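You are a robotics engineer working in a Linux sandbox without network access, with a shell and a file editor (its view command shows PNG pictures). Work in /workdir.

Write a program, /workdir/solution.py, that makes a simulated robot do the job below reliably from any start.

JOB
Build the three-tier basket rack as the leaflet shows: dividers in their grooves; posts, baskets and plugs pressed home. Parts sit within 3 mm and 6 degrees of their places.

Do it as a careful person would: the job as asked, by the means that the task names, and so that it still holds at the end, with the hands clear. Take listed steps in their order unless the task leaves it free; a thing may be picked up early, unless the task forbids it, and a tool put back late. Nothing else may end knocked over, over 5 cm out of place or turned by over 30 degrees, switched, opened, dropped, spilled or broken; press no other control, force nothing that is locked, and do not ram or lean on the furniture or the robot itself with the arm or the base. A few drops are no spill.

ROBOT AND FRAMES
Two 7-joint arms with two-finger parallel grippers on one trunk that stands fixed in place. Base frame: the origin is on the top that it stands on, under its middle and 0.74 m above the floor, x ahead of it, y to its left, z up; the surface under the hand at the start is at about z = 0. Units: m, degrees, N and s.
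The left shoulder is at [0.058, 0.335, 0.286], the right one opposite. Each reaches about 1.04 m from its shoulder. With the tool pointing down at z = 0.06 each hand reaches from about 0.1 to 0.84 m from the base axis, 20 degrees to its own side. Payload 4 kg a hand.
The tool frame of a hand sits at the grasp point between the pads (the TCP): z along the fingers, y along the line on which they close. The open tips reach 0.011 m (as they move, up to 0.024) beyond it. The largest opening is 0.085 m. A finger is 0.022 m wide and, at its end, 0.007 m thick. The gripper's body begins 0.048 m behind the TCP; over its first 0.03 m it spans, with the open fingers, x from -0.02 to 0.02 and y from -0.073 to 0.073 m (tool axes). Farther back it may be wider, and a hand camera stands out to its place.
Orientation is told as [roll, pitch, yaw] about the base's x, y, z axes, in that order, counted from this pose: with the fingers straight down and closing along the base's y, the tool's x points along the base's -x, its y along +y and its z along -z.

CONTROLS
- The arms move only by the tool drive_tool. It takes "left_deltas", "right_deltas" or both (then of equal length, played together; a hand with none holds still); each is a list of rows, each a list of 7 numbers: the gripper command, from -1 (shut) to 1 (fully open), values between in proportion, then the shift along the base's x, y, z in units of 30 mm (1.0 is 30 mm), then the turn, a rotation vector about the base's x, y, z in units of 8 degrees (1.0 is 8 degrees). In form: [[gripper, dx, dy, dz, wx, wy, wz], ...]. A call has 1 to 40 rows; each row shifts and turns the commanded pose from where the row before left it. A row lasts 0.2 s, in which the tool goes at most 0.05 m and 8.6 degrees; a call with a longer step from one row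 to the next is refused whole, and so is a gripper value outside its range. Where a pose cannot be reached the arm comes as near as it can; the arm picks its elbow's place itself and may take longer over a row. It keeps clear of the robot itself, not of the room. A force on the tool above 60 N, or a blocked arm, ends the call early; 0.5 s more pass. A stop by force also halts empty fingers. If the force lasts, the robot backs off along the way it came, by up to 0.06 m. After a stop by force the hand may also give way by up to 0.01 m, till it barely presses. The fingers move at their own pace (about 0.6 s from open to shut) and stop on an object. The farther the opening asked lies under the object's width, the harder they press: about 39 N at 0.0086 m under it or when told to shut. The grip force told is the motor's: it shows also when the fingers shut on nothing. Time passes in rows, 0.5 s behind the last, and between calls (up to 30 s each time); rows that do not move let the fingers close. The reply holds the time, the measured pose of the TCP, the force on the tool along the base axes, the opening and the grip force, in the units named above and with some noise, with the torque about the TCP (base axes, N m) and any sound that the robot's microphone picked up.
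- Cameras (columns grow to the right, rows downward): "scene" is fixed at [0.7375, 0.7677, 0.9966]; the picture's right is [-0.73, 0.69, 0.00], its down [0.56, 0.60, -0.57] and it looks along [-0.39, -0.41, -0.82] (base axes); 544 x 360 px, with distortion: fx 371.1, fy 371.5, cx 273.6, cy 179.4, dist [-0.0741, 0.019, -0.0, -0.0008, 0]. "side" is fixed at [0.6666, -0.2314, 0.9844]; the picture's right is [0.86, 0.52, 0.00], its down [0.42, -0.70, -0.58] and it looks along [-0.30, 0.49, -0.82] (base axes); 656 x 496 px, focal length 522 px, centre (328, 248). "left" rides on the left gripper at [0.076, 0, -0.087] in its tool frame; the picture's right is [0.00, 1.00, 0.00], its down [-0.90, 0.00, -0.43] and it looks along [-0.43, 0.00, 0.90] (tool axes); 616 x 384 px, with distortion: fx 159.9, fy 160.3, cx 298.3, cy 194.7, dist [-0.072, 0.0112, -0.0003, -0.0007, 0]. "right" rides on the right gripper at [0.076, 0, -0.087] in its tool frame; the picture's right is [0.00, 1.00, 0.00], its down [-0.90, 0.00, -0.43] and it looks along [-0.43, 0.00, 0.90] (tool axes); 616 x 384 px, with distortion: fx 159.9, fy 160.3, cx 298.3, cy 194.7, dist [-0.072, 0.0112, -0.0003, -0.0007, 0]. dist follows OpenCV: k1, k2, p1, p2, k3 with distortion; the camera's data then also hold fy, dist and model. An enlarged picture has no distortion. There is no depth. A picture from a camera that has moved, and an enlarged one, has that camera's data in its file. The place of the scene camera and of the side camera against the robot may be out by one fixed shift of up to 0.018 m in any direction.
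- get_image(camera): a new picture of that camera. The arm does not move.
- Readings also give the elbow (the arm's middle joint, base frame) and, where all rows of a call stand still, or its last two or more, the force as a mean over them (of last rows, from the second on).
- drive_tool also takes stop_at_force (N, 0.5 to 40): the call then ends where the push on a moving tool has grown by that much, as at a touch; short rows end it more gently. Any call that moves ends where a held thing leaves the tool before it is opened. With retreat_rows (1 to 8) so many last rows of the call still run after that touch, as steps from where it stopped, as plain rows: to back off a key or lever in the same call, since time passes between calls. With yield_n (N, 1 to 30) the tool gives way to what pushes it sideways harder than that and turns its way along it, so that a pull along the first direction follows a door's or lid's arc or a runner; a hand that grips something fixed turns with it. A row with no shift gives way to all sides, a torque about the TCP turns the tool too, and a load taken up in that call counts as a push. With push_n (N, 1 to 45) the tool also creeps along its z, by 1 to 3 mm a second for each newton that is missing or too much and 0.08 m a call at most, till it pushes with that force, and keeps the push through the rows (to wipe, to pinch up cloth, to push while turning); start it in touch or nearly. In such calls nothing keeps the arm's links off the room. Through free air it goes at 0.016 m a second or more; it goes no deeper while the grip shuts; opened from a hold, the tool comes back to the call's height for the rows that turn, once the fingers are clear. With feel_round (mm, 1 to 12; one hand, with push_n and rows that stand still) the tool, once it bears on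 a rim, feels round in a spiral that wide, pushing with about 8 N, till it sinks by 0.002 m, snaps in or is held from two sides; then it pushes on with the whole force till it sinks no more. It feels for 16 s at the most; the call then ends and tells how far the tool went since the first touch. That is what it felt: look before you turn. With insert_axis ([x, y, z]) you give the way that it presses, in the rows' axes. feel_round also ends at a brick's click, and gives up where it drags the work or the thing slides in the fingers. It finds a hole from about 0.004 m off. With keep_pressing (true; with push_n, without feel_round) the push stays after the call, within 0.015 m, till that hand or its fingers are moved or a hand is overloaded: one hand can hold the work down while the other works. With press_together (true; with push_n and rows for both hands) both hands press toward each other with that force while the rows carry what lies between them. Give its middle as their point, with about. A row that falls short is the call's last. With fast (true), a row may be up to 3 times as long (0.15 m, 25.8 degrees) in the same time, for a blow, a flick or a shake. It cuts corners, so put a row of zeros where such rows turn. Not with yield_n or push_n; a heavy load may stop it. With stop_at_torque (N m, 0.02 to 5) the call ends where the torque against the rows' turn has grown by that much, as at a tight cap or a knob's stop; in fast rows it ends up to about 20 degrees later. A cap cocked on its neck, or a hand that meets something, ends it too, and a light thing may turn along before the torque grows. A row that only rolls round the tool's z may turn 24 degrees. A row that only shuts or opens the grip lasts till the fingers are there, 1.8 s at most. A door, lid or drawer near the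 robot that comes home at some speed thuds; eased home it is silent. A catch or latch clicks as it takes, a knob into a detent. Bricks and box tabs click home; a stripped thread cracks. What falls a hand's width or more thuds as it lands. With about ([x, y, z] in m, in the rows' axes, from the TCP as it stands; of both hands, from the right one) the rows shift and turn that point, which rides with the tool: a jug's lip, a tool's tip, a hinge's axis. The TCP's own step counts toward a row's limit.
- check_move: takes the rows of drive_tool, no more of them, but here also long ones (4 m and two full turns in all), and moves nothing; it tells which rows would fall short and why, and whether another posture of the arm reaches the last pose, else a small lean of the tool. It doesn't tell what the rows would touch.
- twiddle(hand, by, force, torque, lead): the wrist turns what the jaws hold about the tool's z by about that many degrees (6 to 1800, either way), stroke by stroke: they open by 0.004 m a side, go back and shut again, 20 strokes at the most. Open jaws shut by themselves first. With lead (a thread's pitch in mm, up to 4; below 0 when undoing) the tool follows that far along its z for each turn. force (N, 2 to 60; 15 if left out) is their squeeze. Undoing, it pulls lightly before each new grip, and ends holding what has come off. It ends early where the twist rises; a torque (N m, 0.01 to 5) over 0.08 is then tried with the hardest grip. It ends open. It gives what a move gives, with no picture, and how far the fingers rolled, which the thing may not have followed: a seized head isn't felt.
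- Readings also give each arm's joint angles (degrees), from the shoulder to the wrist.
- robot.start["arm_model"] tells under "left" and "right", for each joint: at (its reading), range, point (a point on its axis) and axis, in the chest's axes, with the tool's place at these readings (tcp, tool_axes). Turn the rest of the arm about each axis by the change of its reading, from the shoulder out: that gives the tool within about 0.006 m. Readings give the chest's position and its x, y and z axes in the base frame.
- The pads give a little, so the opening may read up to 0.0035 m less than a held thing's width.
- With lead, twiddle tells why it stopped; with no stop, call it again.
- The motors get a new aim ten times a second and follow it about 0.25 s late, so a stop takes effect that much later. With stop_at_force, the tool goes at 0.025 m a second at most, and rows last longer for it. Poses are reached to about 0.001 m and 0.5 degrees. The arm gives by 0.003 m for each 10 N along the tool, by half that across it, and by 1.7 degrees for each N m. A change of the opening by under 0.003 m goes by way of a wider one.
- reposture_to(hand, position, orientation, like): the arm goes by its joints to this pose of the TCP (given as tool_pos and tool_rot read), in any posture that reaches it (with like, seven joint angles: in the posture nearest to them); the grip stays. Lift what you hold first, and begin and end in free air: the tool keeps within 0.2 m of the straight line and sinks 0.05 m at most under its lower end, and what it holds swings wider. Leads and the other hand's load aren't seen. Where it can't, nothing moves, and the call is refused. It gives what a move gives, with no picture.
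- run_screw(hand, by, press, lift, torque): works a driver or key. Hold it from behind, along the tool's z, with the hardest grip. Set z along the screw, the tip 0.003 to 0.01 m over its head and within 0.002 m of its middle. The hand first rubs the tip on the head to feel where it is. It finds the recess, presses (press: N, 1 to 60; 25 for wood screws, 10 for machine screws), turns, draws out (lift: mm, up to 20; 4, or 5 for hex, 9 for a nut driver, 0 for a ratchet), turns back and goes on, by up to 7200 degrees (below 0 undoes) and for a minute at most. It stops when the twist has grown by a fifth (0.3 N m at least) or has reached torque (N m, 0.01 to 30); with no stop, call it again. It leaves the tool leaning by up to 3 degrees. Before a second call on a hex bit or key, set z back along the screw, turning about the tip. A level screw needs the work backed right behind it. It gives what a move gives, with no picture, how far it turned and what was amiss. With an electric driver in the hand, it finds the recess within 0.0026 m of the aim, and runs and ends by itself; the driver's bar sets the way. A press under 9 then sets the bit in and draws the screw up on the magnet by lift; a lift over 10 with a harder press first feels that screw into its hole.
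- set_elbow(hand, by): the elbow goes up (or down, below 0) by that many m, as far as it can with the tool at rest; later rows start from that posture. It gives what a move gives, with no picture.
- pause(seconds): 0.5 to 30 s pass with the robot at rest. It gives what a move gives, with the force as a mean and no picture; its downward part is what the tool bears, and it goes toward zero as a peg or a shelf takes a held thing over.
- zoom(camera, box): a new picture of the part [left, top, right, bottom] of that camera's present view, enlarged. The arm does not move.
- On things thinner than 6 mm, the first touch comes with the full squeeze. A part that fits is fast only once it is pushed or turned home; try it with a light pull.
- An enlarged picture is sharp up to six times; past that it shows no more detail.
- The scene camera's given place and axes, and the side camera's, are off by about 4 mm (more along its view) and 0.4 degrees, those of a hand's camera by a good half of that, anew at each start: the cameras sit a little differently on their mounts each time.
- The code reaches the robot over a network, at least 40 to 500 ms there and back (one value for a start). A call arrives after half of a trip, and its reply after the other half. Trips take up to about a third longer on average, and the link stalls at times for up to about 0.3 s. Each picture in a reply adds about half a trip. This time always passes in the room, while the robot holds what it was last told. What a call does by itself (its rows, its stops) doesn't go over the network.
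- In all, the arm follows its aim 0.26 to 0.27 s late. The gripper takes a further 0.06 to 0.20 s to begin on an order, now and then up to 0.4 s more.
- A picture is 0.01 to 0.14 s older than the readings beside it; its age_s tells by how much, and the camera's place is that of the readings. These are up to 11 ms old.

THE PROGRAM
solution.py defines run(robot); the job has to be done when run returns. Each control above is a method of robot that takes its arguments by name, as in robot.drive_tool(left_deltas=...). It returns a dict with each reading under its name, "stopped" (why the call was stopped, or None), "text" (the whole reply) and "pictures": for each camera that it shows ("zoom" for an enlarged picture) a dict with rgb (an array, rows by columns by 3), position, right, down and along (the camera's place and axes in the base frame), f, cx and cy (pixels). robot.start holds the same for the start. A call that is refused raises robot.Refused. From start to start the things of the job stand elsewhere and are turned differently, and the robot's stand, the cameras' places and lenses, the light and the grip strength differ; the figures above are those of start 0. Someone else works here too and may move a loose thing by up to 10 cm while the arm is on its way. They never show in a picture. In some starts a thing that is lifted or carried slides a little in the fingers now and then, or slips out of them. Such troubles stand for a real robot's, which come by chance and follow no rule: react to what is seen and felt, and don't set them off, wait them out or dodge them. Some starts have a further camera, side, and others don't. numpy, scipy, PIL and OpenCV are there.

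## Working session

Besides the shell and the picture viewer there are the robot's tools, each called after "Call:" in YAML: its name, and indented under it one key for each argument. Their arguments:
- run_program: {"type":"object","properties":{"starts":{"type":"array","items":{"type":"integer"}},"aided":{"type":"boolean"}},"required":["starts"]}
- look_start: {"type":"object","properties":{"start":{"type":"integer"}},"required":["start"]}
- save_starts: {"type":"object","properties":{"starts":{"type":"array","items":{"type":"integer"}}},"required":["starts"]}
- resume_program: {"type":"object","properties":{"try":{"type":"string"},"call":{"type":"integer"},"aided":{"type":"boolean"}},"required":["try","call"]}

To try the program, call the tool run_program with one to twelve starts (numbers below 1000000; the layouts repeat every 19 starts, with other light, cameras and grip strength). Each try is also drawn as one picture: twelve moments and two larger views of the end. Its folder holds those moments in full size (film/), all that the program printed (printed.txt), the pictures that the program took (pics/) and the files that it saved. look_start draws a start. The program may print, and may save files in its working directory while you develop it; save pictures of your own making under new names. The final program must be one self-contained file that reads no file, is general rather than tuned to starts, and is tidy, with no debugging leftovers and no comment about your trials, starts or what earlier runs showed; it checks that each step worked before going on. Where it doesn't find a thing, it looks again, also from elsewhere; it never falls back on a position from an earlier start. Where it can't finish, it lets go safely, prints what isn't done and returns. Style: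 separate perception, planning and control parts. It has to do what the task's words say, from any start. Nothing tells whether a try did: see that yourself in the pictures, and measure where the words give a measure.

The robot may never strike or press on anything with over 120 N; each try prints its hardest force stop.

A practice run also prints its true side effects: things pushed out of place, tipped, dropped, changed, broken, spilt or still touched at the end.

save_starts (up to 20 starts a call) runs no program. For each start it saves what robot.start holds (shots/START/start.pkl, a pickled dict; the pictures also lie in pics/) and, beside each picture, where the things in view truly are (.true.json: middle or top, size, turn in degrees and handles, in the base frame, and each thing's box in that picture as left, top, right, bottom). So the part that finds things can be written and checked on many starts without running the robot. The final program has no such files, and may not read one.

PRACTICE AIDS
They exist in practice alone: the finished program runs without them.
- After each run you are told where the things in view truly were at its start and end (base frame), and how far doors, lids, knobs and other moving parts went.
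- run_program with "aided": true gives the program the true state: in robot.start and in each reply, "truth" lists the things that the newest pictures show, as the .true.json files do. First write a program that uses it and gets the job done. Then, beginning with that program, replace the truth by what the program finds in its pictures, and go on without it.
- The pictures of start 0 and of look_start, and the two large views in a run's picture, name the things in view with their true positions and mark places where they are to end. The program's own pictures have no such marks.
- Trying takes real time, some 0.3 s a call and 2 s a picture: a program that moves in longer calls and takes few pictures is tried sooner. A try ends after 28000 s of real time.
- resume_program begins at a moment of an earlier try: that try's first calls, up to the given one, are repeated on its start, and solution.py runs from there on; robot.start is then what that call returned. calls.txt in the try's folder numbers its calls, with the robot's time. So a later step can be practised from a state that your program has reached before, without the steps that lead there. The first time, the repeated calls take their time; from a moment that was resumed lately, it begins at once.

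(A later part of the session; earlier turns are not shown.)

```bash
cd /workdir && cat src/60_job.py; cat dev/debug.py dev/drops.py dev/build
```

```text
# ======================================================================================
# The job
# ======================================================================================

class Builder:
    """Takes the leaflet's steps."""

    ENTRY = {"post": SPIGOT, "plug": PLUG_HEIGHT - PLUG_DOME, "basket": 0.010, "divider": 0.045}
    MOST_FAILURES = 12

    def __init__(self, robot):
        self.workshop = Workshop()
        self.station = Station(robot, self.workshop)
        self.scout = Scout(self.station, self.workshop)
        self.steps = leaflet()

    @property
    def open_slots(self):
        return [slot for step in self.steps for slot in step if not slot.filled]

    @property
    def loaded_arm(self):
        return next((arm for arm in self.station.arms.values() if arm.load), None)

    def seat_of(self, slot):
        return self.workshop.basket(slot.base).pose @ slot.pose

    def build(self):
        self.scout.survey()
        for step in self.steps:
            failures, trouble = 0, None
            while slots := [slot for slot in step if not slot.filled]:
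                try:
                    if trouble:
                        self.recover(trouble, slots)
                    else:
                        self.fill_one(slots)
                    trouble = None
                except Trouble as new:
                    failures, trouble = failures + 1, new
                    print(f"{slots[0].name}: {trouble}")
                    if failures > self.MOST_FAILURES:
                        raise Hopeless("a step keeps failing") from trouble

    def recover(self, trouble, slots):
        """Finds a lost part again; puts one down with which the hand keeps failing."""
        if isinstance(trouble, Lost):
            self.workshop.parts.remove(trouble.part)
            part = self.scout.find(trouble.part.kind, trouble.part.colour, trouble.place, [self.seat_of(slot) for slot in slots])
            for slot in slots:
                if part and has_entered(part.kind, part.pose, self.seat_of(slot)):
                    self.secure(part, slot)
        elif self.loaded_arm:
            self.loaded_arm.load.doubts += 1
            if self.loaded_arm.load.doubts > 2:
                self.put_down(self.loaded_arm)

    def fill_one(self, slots):
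        kind, colour, base = slots[0].kind, slots[0].colour, self.workshop.basket(slots[0].base)
        if not self.loaded_arm:
            if kind == "basket":
                slots[0].pose = self.scout.measure_posts(base)
            self.fetch(kind, colour, [self.seat_of(slot) for slot in slots])
        if self.loaded_arm.load.hold.passing:
            self.hand_over(self.loaded_arm, [self.seat_of(slot) for slot in slots])
        self.insert(self.loaded_arm, *self.bring(self.loaded_arm, base, slots))

    # --- Taking a part ---

    def choose_grasp(self, kind, colour, seats):
        """The hand and grasp for one of the loose parts."""
        if not self.workshop.loose(kind, colour) and not self.scout.find(kind, colour, None, seats):
            raise Hopeless(f"a {colour or 'further'} {kind} is not to be seen")
        for part in self.workshop.in_turn(kind, colour):
            grasps = {hand: plan_grasp(self.station.mind(hand, True).planner, self.station.arms[hand].posture, part, seats)
                      for hand in HANDS}
            for hand in sorted(filter(grasps.get, HANDS), key=lambda hand: grasps[hand].cost + 0.6 * self.station.is_parked(hand)):
                arm, grasp = self.station.arms[hand], grasps[hand]
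                if arm.planner.route(arm.posture, grasp.posture, grasp.hold.opening):
                    return hand, grasp
        raise Lost(part, "cannot be taken where it is thought to be")

    def fetch(self, kind, colour, seats):
        """Takes and lifts a loose part, after a last look at it."""
        hand, grasp = self.choose_grasp(kind, colour, seats)
        arm, part = self.station.use(hand), grasp.part
        arm.set_opening(grasp.hold.opening)
        above = shifted(grasp.pose, grasp.retreat + 0.06 * (kind == "divider" and not part.examined) * grasp.pose[:3, 1])
        arm.travel(above, arm.linkage.solve(above, near=grasp.posture)[0][0])
        examined, part.examined = part.examined, False
        if not examined and not self.scout.confirm(hand, part):
            raise Lost(part, "is not where it was seen")
        load = self.grip(arm, grasp)
        self.workshop.vacant.append(Part(kind, part.pose))
        arm.load, start = load, arm.pose
        if arm.probe(grasp.retreat, 12):
            arm.probe((start - arm.pose)[:3, 3], 4)
            self.let_go(arm, self.workshop.vacant.pop().pose, False)
            raise Lost(part, "does not come free")

    def grip(self, arm, grasp):
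        """Moves the open fingers round a part and shuts them on it; gives the load."""
        hold, way = grasp.hold, -unit(grasp.retreat)
        arm.move_to(shifted(grasp.pose, grasp.retreat))
        goal = shifted(grasp.pose, -0.008 * hold.feels * way)
        arm.probe((goal - arm.pose)[:3, 3], 6)
        blocked = (goal - arm.pose)[:3, 3] @ way > 0.003
        if not blocked:
            if gap_between(goal, arm.pose) > 0.0012:
                arm.move_to(goal)
            if hold.feels:
                arm.probe(0.012 * way, 2.5)
            arm.set_opening(0)
        if blocked or abs(arm.opening - hold.width) > min(0.004, 0.6 * hold.width):
            width = arm.opening
            arm.planner.shunned.append(grasp.pose)
            arm.set_opening(hold.opening)
            arm.glide(grasp.retreat)
            raise Trouble("the fingers met something" if blocked else f"the fingers shut at {width * 1000:.0f} mm")
        miss = (inverse(arm.pose) @ grasp.pose)[:3, 3] * (1, 0, 1)
        return Load(grasp.part, shifted(inverse(hold.pose), miss), hold, int(lean_of(grasp.part.pose) > 2))

    def hand_over(self, giver, seats):
        """Passes a part that was picked up from a fall to the other hand, which takes it by its top."""
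        taker, load = self.station.other(giver.hand), giver.load
        places = seats + [place.pose for place in self.workshop.vacant if place.kind == load.part.kind]
        self.station.use(giver.hand)
        offer = plan_offer(giver.planner, taker.planner, giver.posture, taker.posture, load, places)
        if offer is None:
            raise Trouble(f"the hands cannot meet to pass the {load.part.name}")
        giver.travel(*offer)
        self.scout.measure_load(giver)
        planner = self.station.mind(taker.hand).planner
        grasp = plan_grasp(planner, taker.posture, load.part, seats, True) or plan_grasp(planner, taker.posture, load.part, places, True)
        if grasp is None:
            raise Trouble(f"the {taker.hand} hand cannot get at the {load.part.name}")
        taker.set_opening(grasp.hold.opening)
        taker.travel(shifted(grasp.pose, grasp.retreat), grasp.posture)
        taken = self.grip(taker, grasp)
        giver.load, taker.load = None, replace(taken, doubts=1)
        giver.set_opening(load.hold.opening)
        giver.glide(-0.06 * giver.pose[:3, 2])

    # --- Putting it in ---

    def bring(self, arm, base, slots):
        """Carries the load above one of the slots; gives that slot and the part's pose in it."""
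        kind = arm.load.part.kind
        for _ in range(3):
            plan = plan_seat(self.station.use(arm.hand).planner, arm.posture, arm.load, [self.seat_of(slot) for slot in slots])
            if plan is None:
                raise Trouble(f"the {arm.hand} hand cannot reach a place with the {arm.load.part.name}")
            which, seat, posture = plan
            local, before = inverse(base.pose) @ seat, arm.load.pose
            arm.travel(shifted(seat @ inverse(before), HOVER[kind] * UP), posture)
            self.scout.measure_load(arm)
            if angle_between(before, arm.load.pose) < 5:
                break
        if kind != "basket":
            self.scout.measure_basket(base, self.station.cameras[arm.hand].view(transform(base.pose, HOLES), 2))
        return slots[which], base.pose @ local

    def _has_gone_in(self, arm, seat, snaps):
        """Whether a load that has touched down is in its place; a post or plug is pressed to find out."""
        kind = arm.load.part.kind
        if kind == "basket":
            self.scout.measure_load(arm)
            return self.station.link.snaps > snaps or misplacement(kind, arm.load_pose, seat)[1] < 0.006
        if kind != "divider":
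            arm.push_down(14)
        return -0.012 < arm.load_pose[2, 3] - seat[2, 3] < (0.008 if kind == "divider" else 0.005)

    def insert(self, arm, slot, seat):
        """Lowers the load into its place, feeling round for it if it does not go in, and lets go of it there."""
        kind, snaps = slot.kind, self.station.link.snaps
        clear = self.ENTRY[kind] + 0.007
        for offset in search_pattern(kind, seat, arm.load.doubts):
            arm.move_to(shifted(seat @ inverse(arm.load.pose), offset + clear * UP), 0.0007)
            if arm.probe(-(clear + 0.008) * UP, 4) and self._has_gone_in(arm, seat, snaps):
                break
            arm.probe((seat[2, 3] + clear - arm.load_pose[2, 3]) * UP, 8)
        else:
            arm.glide((HOVER[kind] - clear) * UP)
            raise Trouble(f"the {arm.load.part.name} did not go in")
        part = self.let_go(arm, seat, True)
        if kind in ("post", "plug") and self.station.link.snaps > snaps:
            slot.filled = True
        else:
            self.secure(part, slot)

    def let_go(self, arm, pose, fitted):
        part, hold, arm.load = arm.load.part, arm.load.hold, None
        part.pose, part.fitted = pose, fitted
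        arm.set_opening(hold.opening)
        arm.glide(HOVER[part.kind] * UP)
        return part

    def secure(self, part, slot):
        """Makes sure by sight and by pressing on it that a part which stands in its place is home."""
        kind, seat = part.kind, turned_like(part.kind, self.seat_of(slot), part.pose)
        part.fitted, felt_home = False, False
        for presses in range(3):
            pose = self.scout.inspect(kind, part.colour, seat)
            if pose is None:
                raise Lost(part, "is not in its place")
            part.pose, part.examined = pose, True
            if not has_entered(kind, pose, seat):
                break
            if (felt_home and lean_of(pose) < 1.5) or (is_home(kind, pose, seat) and (presses or kind == "divider")):
                part.pose, part.fitted, slot.filled = shifted(seat, (pose - seat)[:3, 3] * (1, 1, 0)), True, True
                return
            felt_home = self.press(part, seat[2, 3] - pose[2, 3], self.workshop.basket(slot.base)) < 0.0015
        raise Trouble(f"the {part.name} is not home")

    def press(self, part, sink, base):
        """Presses a finger tip on the middle of a part that should sink by so much; gives how far it stayed above that."""
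        place, retreat = transform(part.pose, (0, 0, FLOOR_LEVEL if part.kind == "basket" else 0)), 0.035 * UP
        plans = {hand: plan_press(self.station.mind(hand, True).planner, self.station.arms[hand].posture, place, retreat, [part, base])
                 for hand in HANDS}
        hand = min(HANDS, key=lambda hand: plans[hand][0] + 1.5 * self.station.is_parked(hand) if plans[hand] else np.inf)
        if plans[hand] is None:
            raise Trouble(f"no hand reaches the top of the {part.name}")
        _, goal, posture = plans[hand]
        arm = self.station.use(hand)
        arm.set_opening(0)
        arm.travel(shifted(goal, retreat), posture)
        touched = arm.probe(-retreat + (sink - 0.004) * UP, 3)
        if touched:
            arm.push_down(14)
        height = arm.pose[2, 3] - goal[2, 3] - sink
        arm.glide(retreat + 0.02 * UP)
        return height if touched else np.inf

    # --- Letting go without a result ---

    def put_down(self, arm):
        """Sets the load back on a place from which such a part was taken."""
        kind = arm.load.part.kind
        places = [place for place in self.workshop.vacant if place.kind == kind]
        plan = plan_seat(self.station.use(arm.hand).planner, arm.posture, arm.load, [place.pose for place in places])
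        if plan is None:
            raise Trouble(f"there is no place to put the {arm.load.part.name} down")
        which, seat, posture = plan
        arm.travel(shifted(seat @ inverse(arm.load.pose), HOVER[kind] * UP), posture)
        arm.probe(-(HOVER[kind] + 0.005) * UP, 4)
        self.workshop.vacant.remove(places[which])
        self.let_go(arm, seat, False)

    def lower(self, arm):
        """Lowers the load where it is, until something bears it."""
        for _ in range(4):
            if arm.probe(-0.12 * UP, 4):
                break
        self.let_go(arm, arm.load_pose, False)

    def finish(self):
        """Leaves both hands empty and clear of the work."""
        for release in (self.put_down, self.lower):
            if self.loaded_arm:
                with reporting():
                    release(self.loaded_arm)
        for hand in HANDS:
            with reporting():
                self.station.park(hand)


@contextmanager
def reporting():
    try:
        yield
    except (Trouble, Hopeless) as trouble:
        print(f"Stopped: {trouble}.")


def run(robot):
    builder = Builder(robot)
    with reporting():
        builder.build()
    builder.finish()
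    for slot in builder.open_slots:
        print(f"Not done: the {slot.name}.")
    if not builder.open_slots:
        print("The rack is built.")


# ---------------------------------------------------------------- development only
import builtins, pickle, sys, traceback, time as _time
np.set_printoptions(suppress=True, precision=4, linewidth=200)
_log = open('log.txt', 'w')
def log(*a): builtins.print(*a, file=_log, flush=True)
def print(*a): log('PRINT', *a); builtins.print(*a)
_call = Link.call
_n = [0]
_truth = []
_B = []
def _moved(r):
    T = r.get('truth') or []
    for t in T:
        c = np.array(t['centre']); same = [u for u in _truth if u['name'] == t['name']]
        u = min(same, key=lambda u: np.linalg.norm(c - u['centre'])) if same else None
        if u is None or np.linalg.norm(c - u['centre']) > 0.0015 or abs(t['tilt'] - u['tilt']) > 1:
            log('      TRUE', t['name'], t['centre'], 'yaw', t['yaw'], 'tilt', t['tilt']); _truth.append(t)
def ps(P): return f'{(P[:3,3]*1000).round(1)} {Rotation.from_matrix(P[:3,:3]).as_euler("xyz",degrees=True).round(1)}'
def _caller():
    names = [f.name for f in traceback.extract_stack()]
    return next((n for n in names[::-1] if n in ('_sweep', '_shots', '_examine', '_calibrate', 'confirm', 'measure_posts', '_side_view', 'measure_load', 'inspect', 'bring', 'survey') or n.startswith('x_')), names[-5])
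def _logged(self, control, **a):
    _n[0] += 1
    checks, self.checks = self.checks, []
    try:
        r = _call(self, control, **a)
    except Trouble as e:
        log(f'#{_n[0]} {control} REFUSED', str(e)[:300], a); raise
    finally:
        self.checks = checks
    if control in ('zoom', 'get_image'):
        tag = _caller()
        for k, p in r['pictures'].items():
            q = dict(p); q['readings'] = {k: v for k, v in self.readings.items() if k.startswith(('left_', 'right_', 'truth'))}; q['camera'] = a['camera']
            q['rgb'] = None; q['tag'] = tag
            if _B:
                q['mount'] = _B[0].station.cameras[a['camera']].mount.copy()
                q['parts'] = [(x.kind, x.colour, x.fitted, x.pose) for x in _B[0].workshop.parts]
                arm = _B[0].loaded_arm; q['load'] = arm and (arm.load.part.kind, arm.load.part.colour, arm.load_pose, arm.hand)
            cv2.imwrite(f'c{_n[0]:04d}.png', p['rgb'][:, :, ::-1]); pickle.dump(q, open(f'c{_n[0]:04d}.pkl', 'wb'))
        log(f'#{_n[0]} {control}', a['camera'], tag); _moved(r)
    else:
        h = a.get('hand') or ('left' if 'left_deltas' in a else 'right')
        d = ''
        if control == 'drive_tool':
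            rows = np.array(a[h + '_deltas']); d = f'g={rows[-1,0]:.2f} d={(rows[:,1:4].sum(0)*30).round(1)} ' + ' '.join(f'{k[:4]}={v}' for k, v in a.items() if 'deltas' not in k and 'axis' not in k)
        if control == 'reposture_to':
            d = f"err={((np.array(r[h+'_tool_pos'])-a['position'])*1000).round(1)} dq={np.abs(np.array(r[h+'_joint angles'])-a['like']).max():.1f}"
        log(f"#{_n[0]} t={r['t']:.1f} {h[0]} {control[:5]} {d} -> {r[h+'_tool_pos']} {r[h+'_tool_rot']} F{r[h+'_contact_force']} T{r[h+'_ft_torque']} w={r[h+'_grip_width']}", 'STOP:' + str(r['stopped'])[:90] if r['stopped'] else '')
        for l in r['text'].split('\n'):
            if not l.startswith(('t:', 'left_', 'right_', 'chest', 'stopped')) and 'allow a turn' not in l and 'as much as was asked' not in l and l.strip(): log('      >>', l[:330])
    for check in checks: check()
    return r
Link.call = _logged
def _after(owner, name, fn):
    old = getattr(owner, name) if not isinstance(owner, dict) else owner[name]
    def new(*a, **k):
        t = _time.process_time(); r = old(*a, **k); m = fn(r, *a, **k)
        if m: log(f'  @{name}', m, f'({_time.process_time() - t:.1f}s)')
        return r
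    if isinstance(owner, dict): owner[name] = new
    else: setattr(owner, name, new)
_G = globals()
_after(Builder, '__init__', lambda r, s, robot: _B.append(s))
_after(_G, 'search', lambda r, v, kind, *a, **k: f'{kind} ' + ' '.join(f'{f.support:.2f}@{(middle_of(kind, f.pose)*1000).round().astype(int).tolist()}' for f in r[:10] if f.support > 0.3))
_after(_G, 'sight_basket', lambda r, v, c, g, *a, **k: _caller() not in ('_sweep', 'survey', '_calibrate') and f'{c} ' + (f'{len(r.holes)} {ps(r.pose)} d={ps(inverse(g) @ r.pose)}' if r else 'None'))
_after(_G, 'rim_agrees', lambda r, *a: _caller() != 'survey' and str(r))
_after(_G, 'pin_down', lambda r, v, kind, pose: f'{kind} {r.support:.2f} {ps(r.pose)} mid {(middle_of(kind, r.pose) * 1000).round(1)} lean {lean_of(r.pose):.0f} from {(middle_of(kind, pose) * 1000).round()} lean {lean_of(pose):.0f}')
_after(_G, 'plan_offer', lambda r, *a: str(r and ps(r[0])))
_after(Matcher, 'best', lambda r, s, *a: _caller() != '_examine' and f'{s.kind} {r.support:.2f} {ps(r.pose)} d={ps(inverse(s._pose(np.zeros(6))) @ r.pose)} foot={((transform(r.pose, (0, 0, -HEIGHT[s.kind])) - transform(s._pose(np.zeros(6)), (0, 0, -HEIGHT[s.kind]))) * 1000).round(1)}')
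def _cal(r, s, pose):
    pickle.dump({h: s.station.cameras[h].mount for h in HANDS}, open('mounts.pk', 'wb'))
    return f'{ps(r)} {[np.r_[s.station.cameras[h].mount[:3] * 1000, np.degrees(s.station.cameras[h].mount[3:])].round(2) for h in HANDS]}'
_after(Scout, '_calibrate', _cal)
_after(Scout, 'survey', lambda r, s: '\n' + '\n'.join(f'    {p.name} {ps(p.pose)}' for p in s.workshop.parts if p.kind in COUNT))
_after(Scout, 'measure_posts', lambda r, *a: ps(r))
_after(Scout, 'inspect', lambda r, s, kind, c, seat: 'None' if r is None else f'{kind} off {(np.array(misplacement(kind, r, seat)) * 1000).round(1)}')
_after(Scout, 'find', lambda r, *a: 'None' if r is None else f'{r.name} {ps(r.pose)}')
_after(Scout, 'confirm', lambda r, s, h, p: f'{r} {ps(p.pose)}')
_after(Builder, 'choose_grasp', lambda r, *a, **k: f'===== {r[1].part.name} {r[1].part.pose[:3, 3]} {r[0]} hold {r[1].hold.cost:.2f} passing={r[1].hold.passing} cost {r[1].cost:.2f}')
_after(Builder, 'bring', lambda r, s, arm, base, slots: f'seat {ps(r[1])}')
_after(Builder, 'press', lambda r, *a, **k: f'height {r * 1000:.1f}')
_route = Planner.route
def _timed_route(self, *a, **k):
    t = _time.process_time(); r = _route(self, *a, **k); t = _time.process_time() - t
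    if t > 2 or r is None: log(f'  @route {r and len(r)} ({t:.1f}s)')
    return r
Planner.route = _timed_route
_gone = Builder._has_gone_in
def _gone2(self, arm, seat, snaps):
    d0 = (arm.load_pose - seat)[:3, 3] * 1000; r = _gone(self, arm, seat, snaps)
    log('  @entered', arm.load.part.kind, r, 'touch', d0.round(1), 'then', ((arm.load_pose - seat)[:3, 3] * 1000).round(1)); return r
Builder._has_gone_in = _gone2
_run = run
def run(robot):
    try: _run(robot)
    except Exception: log(traceback.format_exc()); builtins.print('CRASH')


# deliberate drops, to practise the recovery
DROP = {"divider": 0.5, "post": 0.4, "basket": 0.4, "plug": 0.6}
Builder.MOST_FAILURES = 16
_rng = [None]
_dropped = set()
def _release(arm, shift):
    load = arm.load; arm.load = None
    log('  @DROP', load.part.name, 'at', (arm.pose @ load.pose)[:3, 3])
    arm.command = float(np.interp(load.hold.width + 0.02, arm.OPENINGS, arm.COMMANDS)); arm._drive(np.tile(np.r_[shift, 0, 0, 0] / 3, (3, 1)))
    arm.load = load; arm.set_opening(0)
_travel = Arm.travel
def _travel2(self, pose, posture=None):
    load = self.load
    if _rng[0] is None: _rng[0] = np.random.default_rng(int(abs(self.link.robot.start['left_tool_pos'][0]) * 1e4) + SEED)
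    rng = _rng[0]
    if load and not getattr(load, 'seen', False) and not load.doubts:
        load.seen = True
        if rng.random() < DROP[load.part.kind]:
            route = [self.posture] + self.planner.route(self.posture, posture, self.opening, load)
            ends = np.cumsum([0] + [np.abs(b - a).max() for a, b in zip(route, route[1:])])
            u = np.clip(rng.uniform(-0.1, 1.15), 0, 1) * ends[-1]
            at = lambda u: np.array([np.interp(u, ends, column) for column in np.array(route).T])
            for e, q in zip(ends[1:], route[1:]):
                if e < u: self._reposture(self.linkage.forward(q)[0][0], q)
            if u > 0: self._reposture(self.linkage.forward(at(u))[0][0], at(u))
            ahead = self.linkage.forward(at(u + 0.12))[0][0][:3, 3] - self.pose[:3, 3]
            _release(self, ahead * (u > 0))
    return _travel(self, pose, posture)
Arm.travel = _travel2
SEED = 0
#!/bin/bash
# dev/build            -> final file;   dev/build extra.py ... -> with debug and extras appended
cd /workdir
if [ $# -eq 0 ]; then cat src/*.py > solution.py; else cat src/*.py dev/debug.py "$@" > solution.py; fi
python -c "import ast;ast.parse(open('solution.py').read())" && wc -l solution.py
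```

```bash
cd /workdir && cat src/20_perception.py
```

```text
# ======================================================================================
# Perception: parts' poses from pictures
# ======================================================================================

class View:
    """An undistorted picture. mount is the correction of its camera's pose, shared by all its pictures."""

    def __init__(self, picture, mount):
        self.rgb = np.asarray(picture["rgb"], np.uint8)
        axes = Rotation.from_matrix(np.column_stack([picture["right"], picture["down"], picture["along"]]))
        self.told = pose_of(picture["position"], axes.as_matrix())
        self.mount = mount
        self.focal = np.array([picture["f"], picture.get("fy", picture["f"])], float)
        self.centre = np.array([picture["cx"], picture["cy"]], float)
        self.size = np.array(self.rgb.shape[1::-1])
        self.edges, self.screens, self._poses = {}, [], {}

    @property
    def pose(self):
        key = self.mount.tobytes()
        if key not in self._poses:
            self._poses[key] = nudged(self.told, self.mount)
        return self._poses[key]

    def hide(self, points):
        """Notes that a convex thing with these corners stands in front of what is looked at."""
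        pixels = self.project(points)
        self.screens.append(pixels[_hull(pixels)])

    def project(self, points, pose=None):
        pose = self.pose if pose is None else pose
        local = (np.asarray(points, float) - pose[:3, 3]) @ pose[:3, :3]
        return local[..., :2] / np.maximum(local[..., 2:], 1e-3) * self.focal + self.centre

    def sees(self, points, border=2):
        pixels, ahead = self.project(points), (points - self.pose[:3, 3]) @ self.pose[:3, 2] > 0.01
        return ((pixels > border) & (pixels < self.size - 1 - border)).all(-1) & ahead

    def shows(self, points):
        """Which points lie in the picture and behind none of its screens."""
        shown, pixels = self.sees(points, 3), self.project(points)
        for screen in self.screens:
            shown &= ~_inside(pixels, screen, 3.0)
        return shown

    def on_plane(self, pixels, height):
        """Where the pixels' rays meet the level plane."""
        pose, pixels = self.pose, np.asarray(pixels, float)
        rays = np.concatenate([(pixels - self.centre) / self.focal, np.ones_like(pixels[..., :1])], -1) @ pose[:3, :3].T
        return pose[:3, 3] + rays * (height - pose[2, 3]) / np.minimum(rays[..., 2:], -0.05)

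    def flatten(self, image, plane, half, grain):
        """The image as it lies on the x-y plane of a pose; outside the picture it is nan."""
        xs, ys = (np.arange(-round(h / grain), round(h / grain) + 1) * grain for h in half)
        points = np.stack(np.broadcast_arrays(xs[None], ys[:, None], 0.0), -1)
        return sample(image, self.project(transform(plane, points)), np.nan), points


def sample(image, pixels, outside=0.0):
    grid = np.ascontiguousarray(pixels, np.float32).reshape(-1, pixels.shape[-2], 2)
    pieces = [cv2.remap(image, grid[i:i + 30000], None, cv2.INTER_LINEAR, borderMode=cv2.BORDER_CONSTANT,
                        borderValue=(outside,) * 4) for i in range(0, len(grid), 30000)]
    return np.concatenate(pieces).reshape(pixels.shape[:-1] + image.shape[2:])


def _hull(pixels):
    return cv2.convexHull(np.float32(pixels), returnPoints=False)[:, 0]


def _inside(pixels, corners, margin):
    """Which pixels lie in the convex polygon, grown by the margin."""
    sides = unit(np.roll(corners, -1, 0) - corners)
    reach = pixels[:, None] - corners
    return (sides[:, 0] * reach[..., 1] - sides[:, 1] * reach[..., 0] > -margin).all(1)


def colourfulness(view, colour):
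    """How strongly each pixel shows a basket's colour, whatever its brightness."""
    rgb = cv2.GaussianBlur(view.rgb.astype(np.float32), (0, 0), 0.5)
    weights = {"blue": (-1, 0, 1), "pink": (0.8, -2, 1.2), "yellow": (-0.6, 1.6, -1)}[colour]
    return rgb @ np.float32(weights) / (rgb.sum(2) + 40)


def disc(radius):
    return cv2.getStructuringElement(cv2.MORPH_ELLIPSE, (2 * int(radius) + 1,) * 2)


# --- Baskets: found by colour and outline, measured by the holes in their floors ---

FLOOR_LEVEL = -0.045
HOLE_PITCH = np.array([0.01332, 0.01309])
HOLE_CELLS = np.array([cell for cell in lattice(range(15), range(8)) if tuple(cell) not in ((7, 3), (7, 4))])
HOLES = np.column_stack([(HOLE_CELLS - (7, 3.5)) * HOLE_PITCH, np.full(len(HOLE_CELLS), FLOOR_LEVEL)])
_CORNER = 0.012 * np.array([(np.cos(a), np.sin(a), 0) for a in np.arange(12) * np.pi / 6])
BASKET_HULL = np.vstack([(SOCKETS[:, None] + _CORNER + (0, 0, z)).reshape(-1, 3) for z in (0, -0.022)]
                        + [lattice((-0.106, 0.106), (-0.060, 0.060), (-BASKET_HEIGHT,))])


def basket_outlines(view, colour, top):
    """Level poses of baskets whose outlines fit patches of the colour, the best first."""
    score = colourfulness(view, colour)
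    contours = []
    for share, neck in ((0.42, 1), (0.65, 2)):
        mask = (score > max(0.07, share * np.percentile(score, 99))).astype(np.uint8)
        mask = cv2.morphologyEx(cv2.morphologyEx(mask, cv2.MORPH_CLOSE, disc(1)), cv2.MORPH_OPEN, disc(neck))
        contours += cv2.findContours(mask, cv2.RETR_EXTERNAL, cv2.CHAIN_APPROX_SIMPLE)[0]
    ways = np.array([(np.cos(a), np.sin(a)) for a in np.arange(48) * np.pi / 24]).T
    found = []
    for contour in contours:
        if cv2.contourArea(contour) < 1500:
            continue
        pixels = contour[:, 0].astype(float)
        middle, sides, angle = cv2.minAreaRect(np.float32(view.on_plane(pixels, top)[:, :2] * 1000))
        if not (170 < max(sides) < 340 and 110 < min(sides) < 240):
            continue
        extents = pixels @ ways
        inside = ((pixels > 1) & (pixels < view.size - 2)).all(1)[extents.argmax(0)]

        def misfit(x):
            hull = view.project(transform(level_pose((x[0], x[1], top), x[2]), BASKET_HULL))
            return ((hull @ ways).max(0) - extents.max(0)) * inside

        guess = [middle[0] / 1000, middle[1] / 1000, angle + (0 if sides[0] > sides[1] else 90)]
        fit = least_squares(misfit, guess, loss="cauchy", f_scale=2.0, x_scale=(0.001, 0.001, 0.5))
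        found.append((np.abs(fit.fun).mean(), level_pose((fit.x[0], fit.x[1], top), fit.x[2])))
    return [pose for _, pose in sorted(found, key=lambda entry: entry[0])]


def hole_spots(view, colour, pose):
    """The middles of what look like floor holes, in the frame of a basket at about this pose."""
    grain = 0.0006
    flat, points = view.flatten(colourfulness(view, colour), pose @ pose_of((0, 0, FLOOR_LEVEL)), (0.135, 0.085), grain)
    flat = np.nan_to_num(flat, nan=-1.0)
    window = np.ones((25, 25), np.uint8)
    solid = cv2.morphologyEx(cv2.GaussianBlur(flat, (0, 0), 1.0), cv2.MORPH_CLOSE, window)
    open_ = np.maximum(cv2.morphologyEx(cv2.GaussianBlur(flat, (0, 0), 2.0), cv2.MORPH_OPEN, window), 0)
    mask = (solid > 0.04) & (solid - flat > np.maximum(0.5 * (solid - open_), 0.025))
    mask = cv2.morphologyEx(mask.astype(np.uint8), cv2.MORPH_OPEN, disc(2))
    _, _, stats, middles = cv2.connectedComponentsWithStats(mask, connectivity=4)
    sides, areas = stats[:, 2:4] * grain, stats[:, 4] * grain ** 2
    good = (sides.min(1) > 0.0048) & (sides.max(1) < 0.0122) & (areas > 0.62 * sides.prod(1))
    if good.any():
        good &= areas > 0.68 * np.median(areas[good])
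    return np.column_stack([points[0, 0, :2] + middles[good] * grain, np.full(good.sum(), FLOOR_LEVEL)])


def _largest_lattice(spots):
    """The largest group of spots that are each other's neighbours in the floor's grid, with their cells."""
    steps = (spots[None, :, :2] - spots[:, None, :2]) / HOLE_PITCH
    cells = np.round(steps)
    linked = (np.abs(cells).sum(2) == 1) & (np.linalg.norm(steps - cells, axis=2) < 0.25)
    best, left = {}, set(range(len(spots)))
    while left:
        queue = [left.pop()]
        group = {queue[0]: np.zeros(2)}
        for i in queue:
            for j in left.intersection(np.flatnonzero(linked[i]).tolist()):
                group[j] = group[i] + cells[i, j]
                left.remove(j)
                queue.append(j)
        best = max(best, group, key=len)
    return np.array(list(best)), np.array(list(best.values()))


@dataclass
class Sighting:
    """Floor holes of a basket, matched to pixels of a view."""
    view: View
    holes: np.ndarray
    pixels: np.ndarray
    pose: np.ndarray


FREE = (0.02, 0.02, 0.02, 0.15, 0.15, 0.15)
STANDING = (0.02, 0.02, 0.00002, 0.0002, 0.0002, 0.15)


def _softened(misses, scale):
    return misses / (1 + (misses / scale) ** 2) ** 0.25


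def _fit_holes(view, pose, holes, pixels, doubt):
    def misfit(step):
        return np.r_[_softened((view.project(transform(nudged(pose, step), holes)) - pixels).ravel(), 0.5), 0.3 * step / doubt]

    return nudged(pose, least_squares(misfit, np.zeros(6), x_scale=0.001, max_nfev=25).x)


def _matched(view, pose, pixels, within):
    """The floor holes that have a spot within so many m, and those spots' pixels."""
    local = inverse(pose)
    eye, camera = transform(local, view.pose[:3, 3]), local @ view.pose
    rays = np.column_stack([(pixels - view.centre) / view.focal, np.ones(len(pixels))]) @ camera[:3, :3].T
    spots = eye + rays * (FLOOR_LEVEL - eye[2]) / rays[:, 2:]
    gaps = np.linalg.norm(HOLES[:, None] - spots[None], axis=2)
    near = gaps.min(1) < within
    return HOLES[near], pixels[gaps.argmin(1)[near]]


def sight_basket(view, colour, guess, doubt=STANDING, fewest=16):
    """A basket's exact pose near a guess, or None."""
    spots = hole_spots(view, colour, guess)
    if len(spots) < fewest:
        return None
    pixels = view.project(transform(guess, spots))
    members, cells = _largest_lattice(spots)
    if len(members) < 8:
        return None
    cells += np.round(np.median(spots[members, :2] / HOLE_PITCH + (7, 3.5) - cells, axis=0))
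    holes = np.column_stack([(cells - (7, 3.5)) * HOLE_PITCH, spots[members, 2]])
    pose = _fit_holes(view, guess, holes, pixels[members], doubt)
    options = [pose @ pose_of((*(shift * HOLE_PITCH), 0)) for shift in lattice(range(-2, 3), range(-1, 2))]
    pose = max(options, key=lambda option: len(_matched(view, option, pixels, 0.003)[0]) - gap_between(option, guess) / 0.009)
    for within in (0.003, 0.0012):
        holes, matches = _matched(view, pose, pixels, within)
        if len(holes) < fewest:
            return None
        pose = _fit_holes(view, pose, holes, matches, doubt)
        if within == 0.003:
            pixels = view.project(transform(pose, hole_spots(view, colour, pose)))
            if len(pixels) < fewest:
                return None
    return Sighting(view, holes, matches, pose) if np.ptp(holes[:, :2], axis=0).min() > 0.025 else None


def rim_agrees(view, colour, pose):
    """Whether the basket's colour ends at its rim on all sides that are seen, a long and a short one at least.
    The holes alone could be matched one row off."""
    score = colourfulness(view, colour)
    hull = view.project(transform(pose, BASKET_HULL))
    hull, verdicts = hull[_hull(hull)], ([], [])
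    for axis, side in itertools.product((0, 1), (-1, 1)):
        rim = np.zeros((13, 3))
        rim[:, axis], rim[:, 1 - axis] = side * RIM[axis], np.linspace(-0.95, 0.95, 13) * RIM[1 - axis]
        inner, outer = transform(pose, rim), transform(pose, rim + 0.012 * side * np.eye(3)[axis])
        shown = view.shows(inner) & view.shows(outer) & ~_inside(view.project(outer), hull, 1.0)
        if shown.sum() >= 4:
            on, off = (sample(score, view.project(points[shown])[None])[0] for points in (inner, outer))
            verdicts[axis].append(np.mean((on > 0.06) & (off < 0.6 * on)) > 0.45)
    return all(of_axis and all(of_axis) for of_axis in verdicts)


def calibrate(sightings, mounts, top):
    """Corrects the cameras' mounts in place from sightings of one basket that stood still; gives its pose."""
    pose = level_pose((*sightings[0].pose[:2, 3], top), yaw_of(sightings[0].pose))
    which = [[sighting.view.mount is mount for mount in mounts].index(True) for sighting in sightings]
    mount_doubt = np.tile([0.002, 0.002, 0.004] + [0.004] * 3, len(mounts))
    view_doubt = np.tile([0.00025] * 3 + [0.0005] * 3, len(sightings))

    def misfit(x):
        basket = nudged(pose, x[:6])
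        shared, own = x[6:6 + len(mount_doubt)], x[6 + len(mount_doubt):]
        errors = [0.3 * shared / mount_doubt, 0.3 * own / view_doubt, 0.3 * x[2:5] / 0.0003]
        for sighting, i, extra in zip(sightings, which, own.reshape(-1, 6)):
            camera = nudged(sighting.view.told, shared[6 * i:6 * i + 6] + extra)
            misses = (sighting.view.project(transform(basket, sighting.holes), camera) - sighting.pixels).ravel()
            errors.append(0.5 * _softened(misses, 0.7))
        return np.concatenate(errors)

    x = least_squares(misfit, np.zeros(6 + len(mount_doubt) + len(view_doubt)), x_scale=0.001, max_nfev=12).x
    for i, mount in enumerate(mounts):
        mount[:] = x[6 + 6 * i:12 + 6 * i]
    return nudged(pose, x[:6])
```

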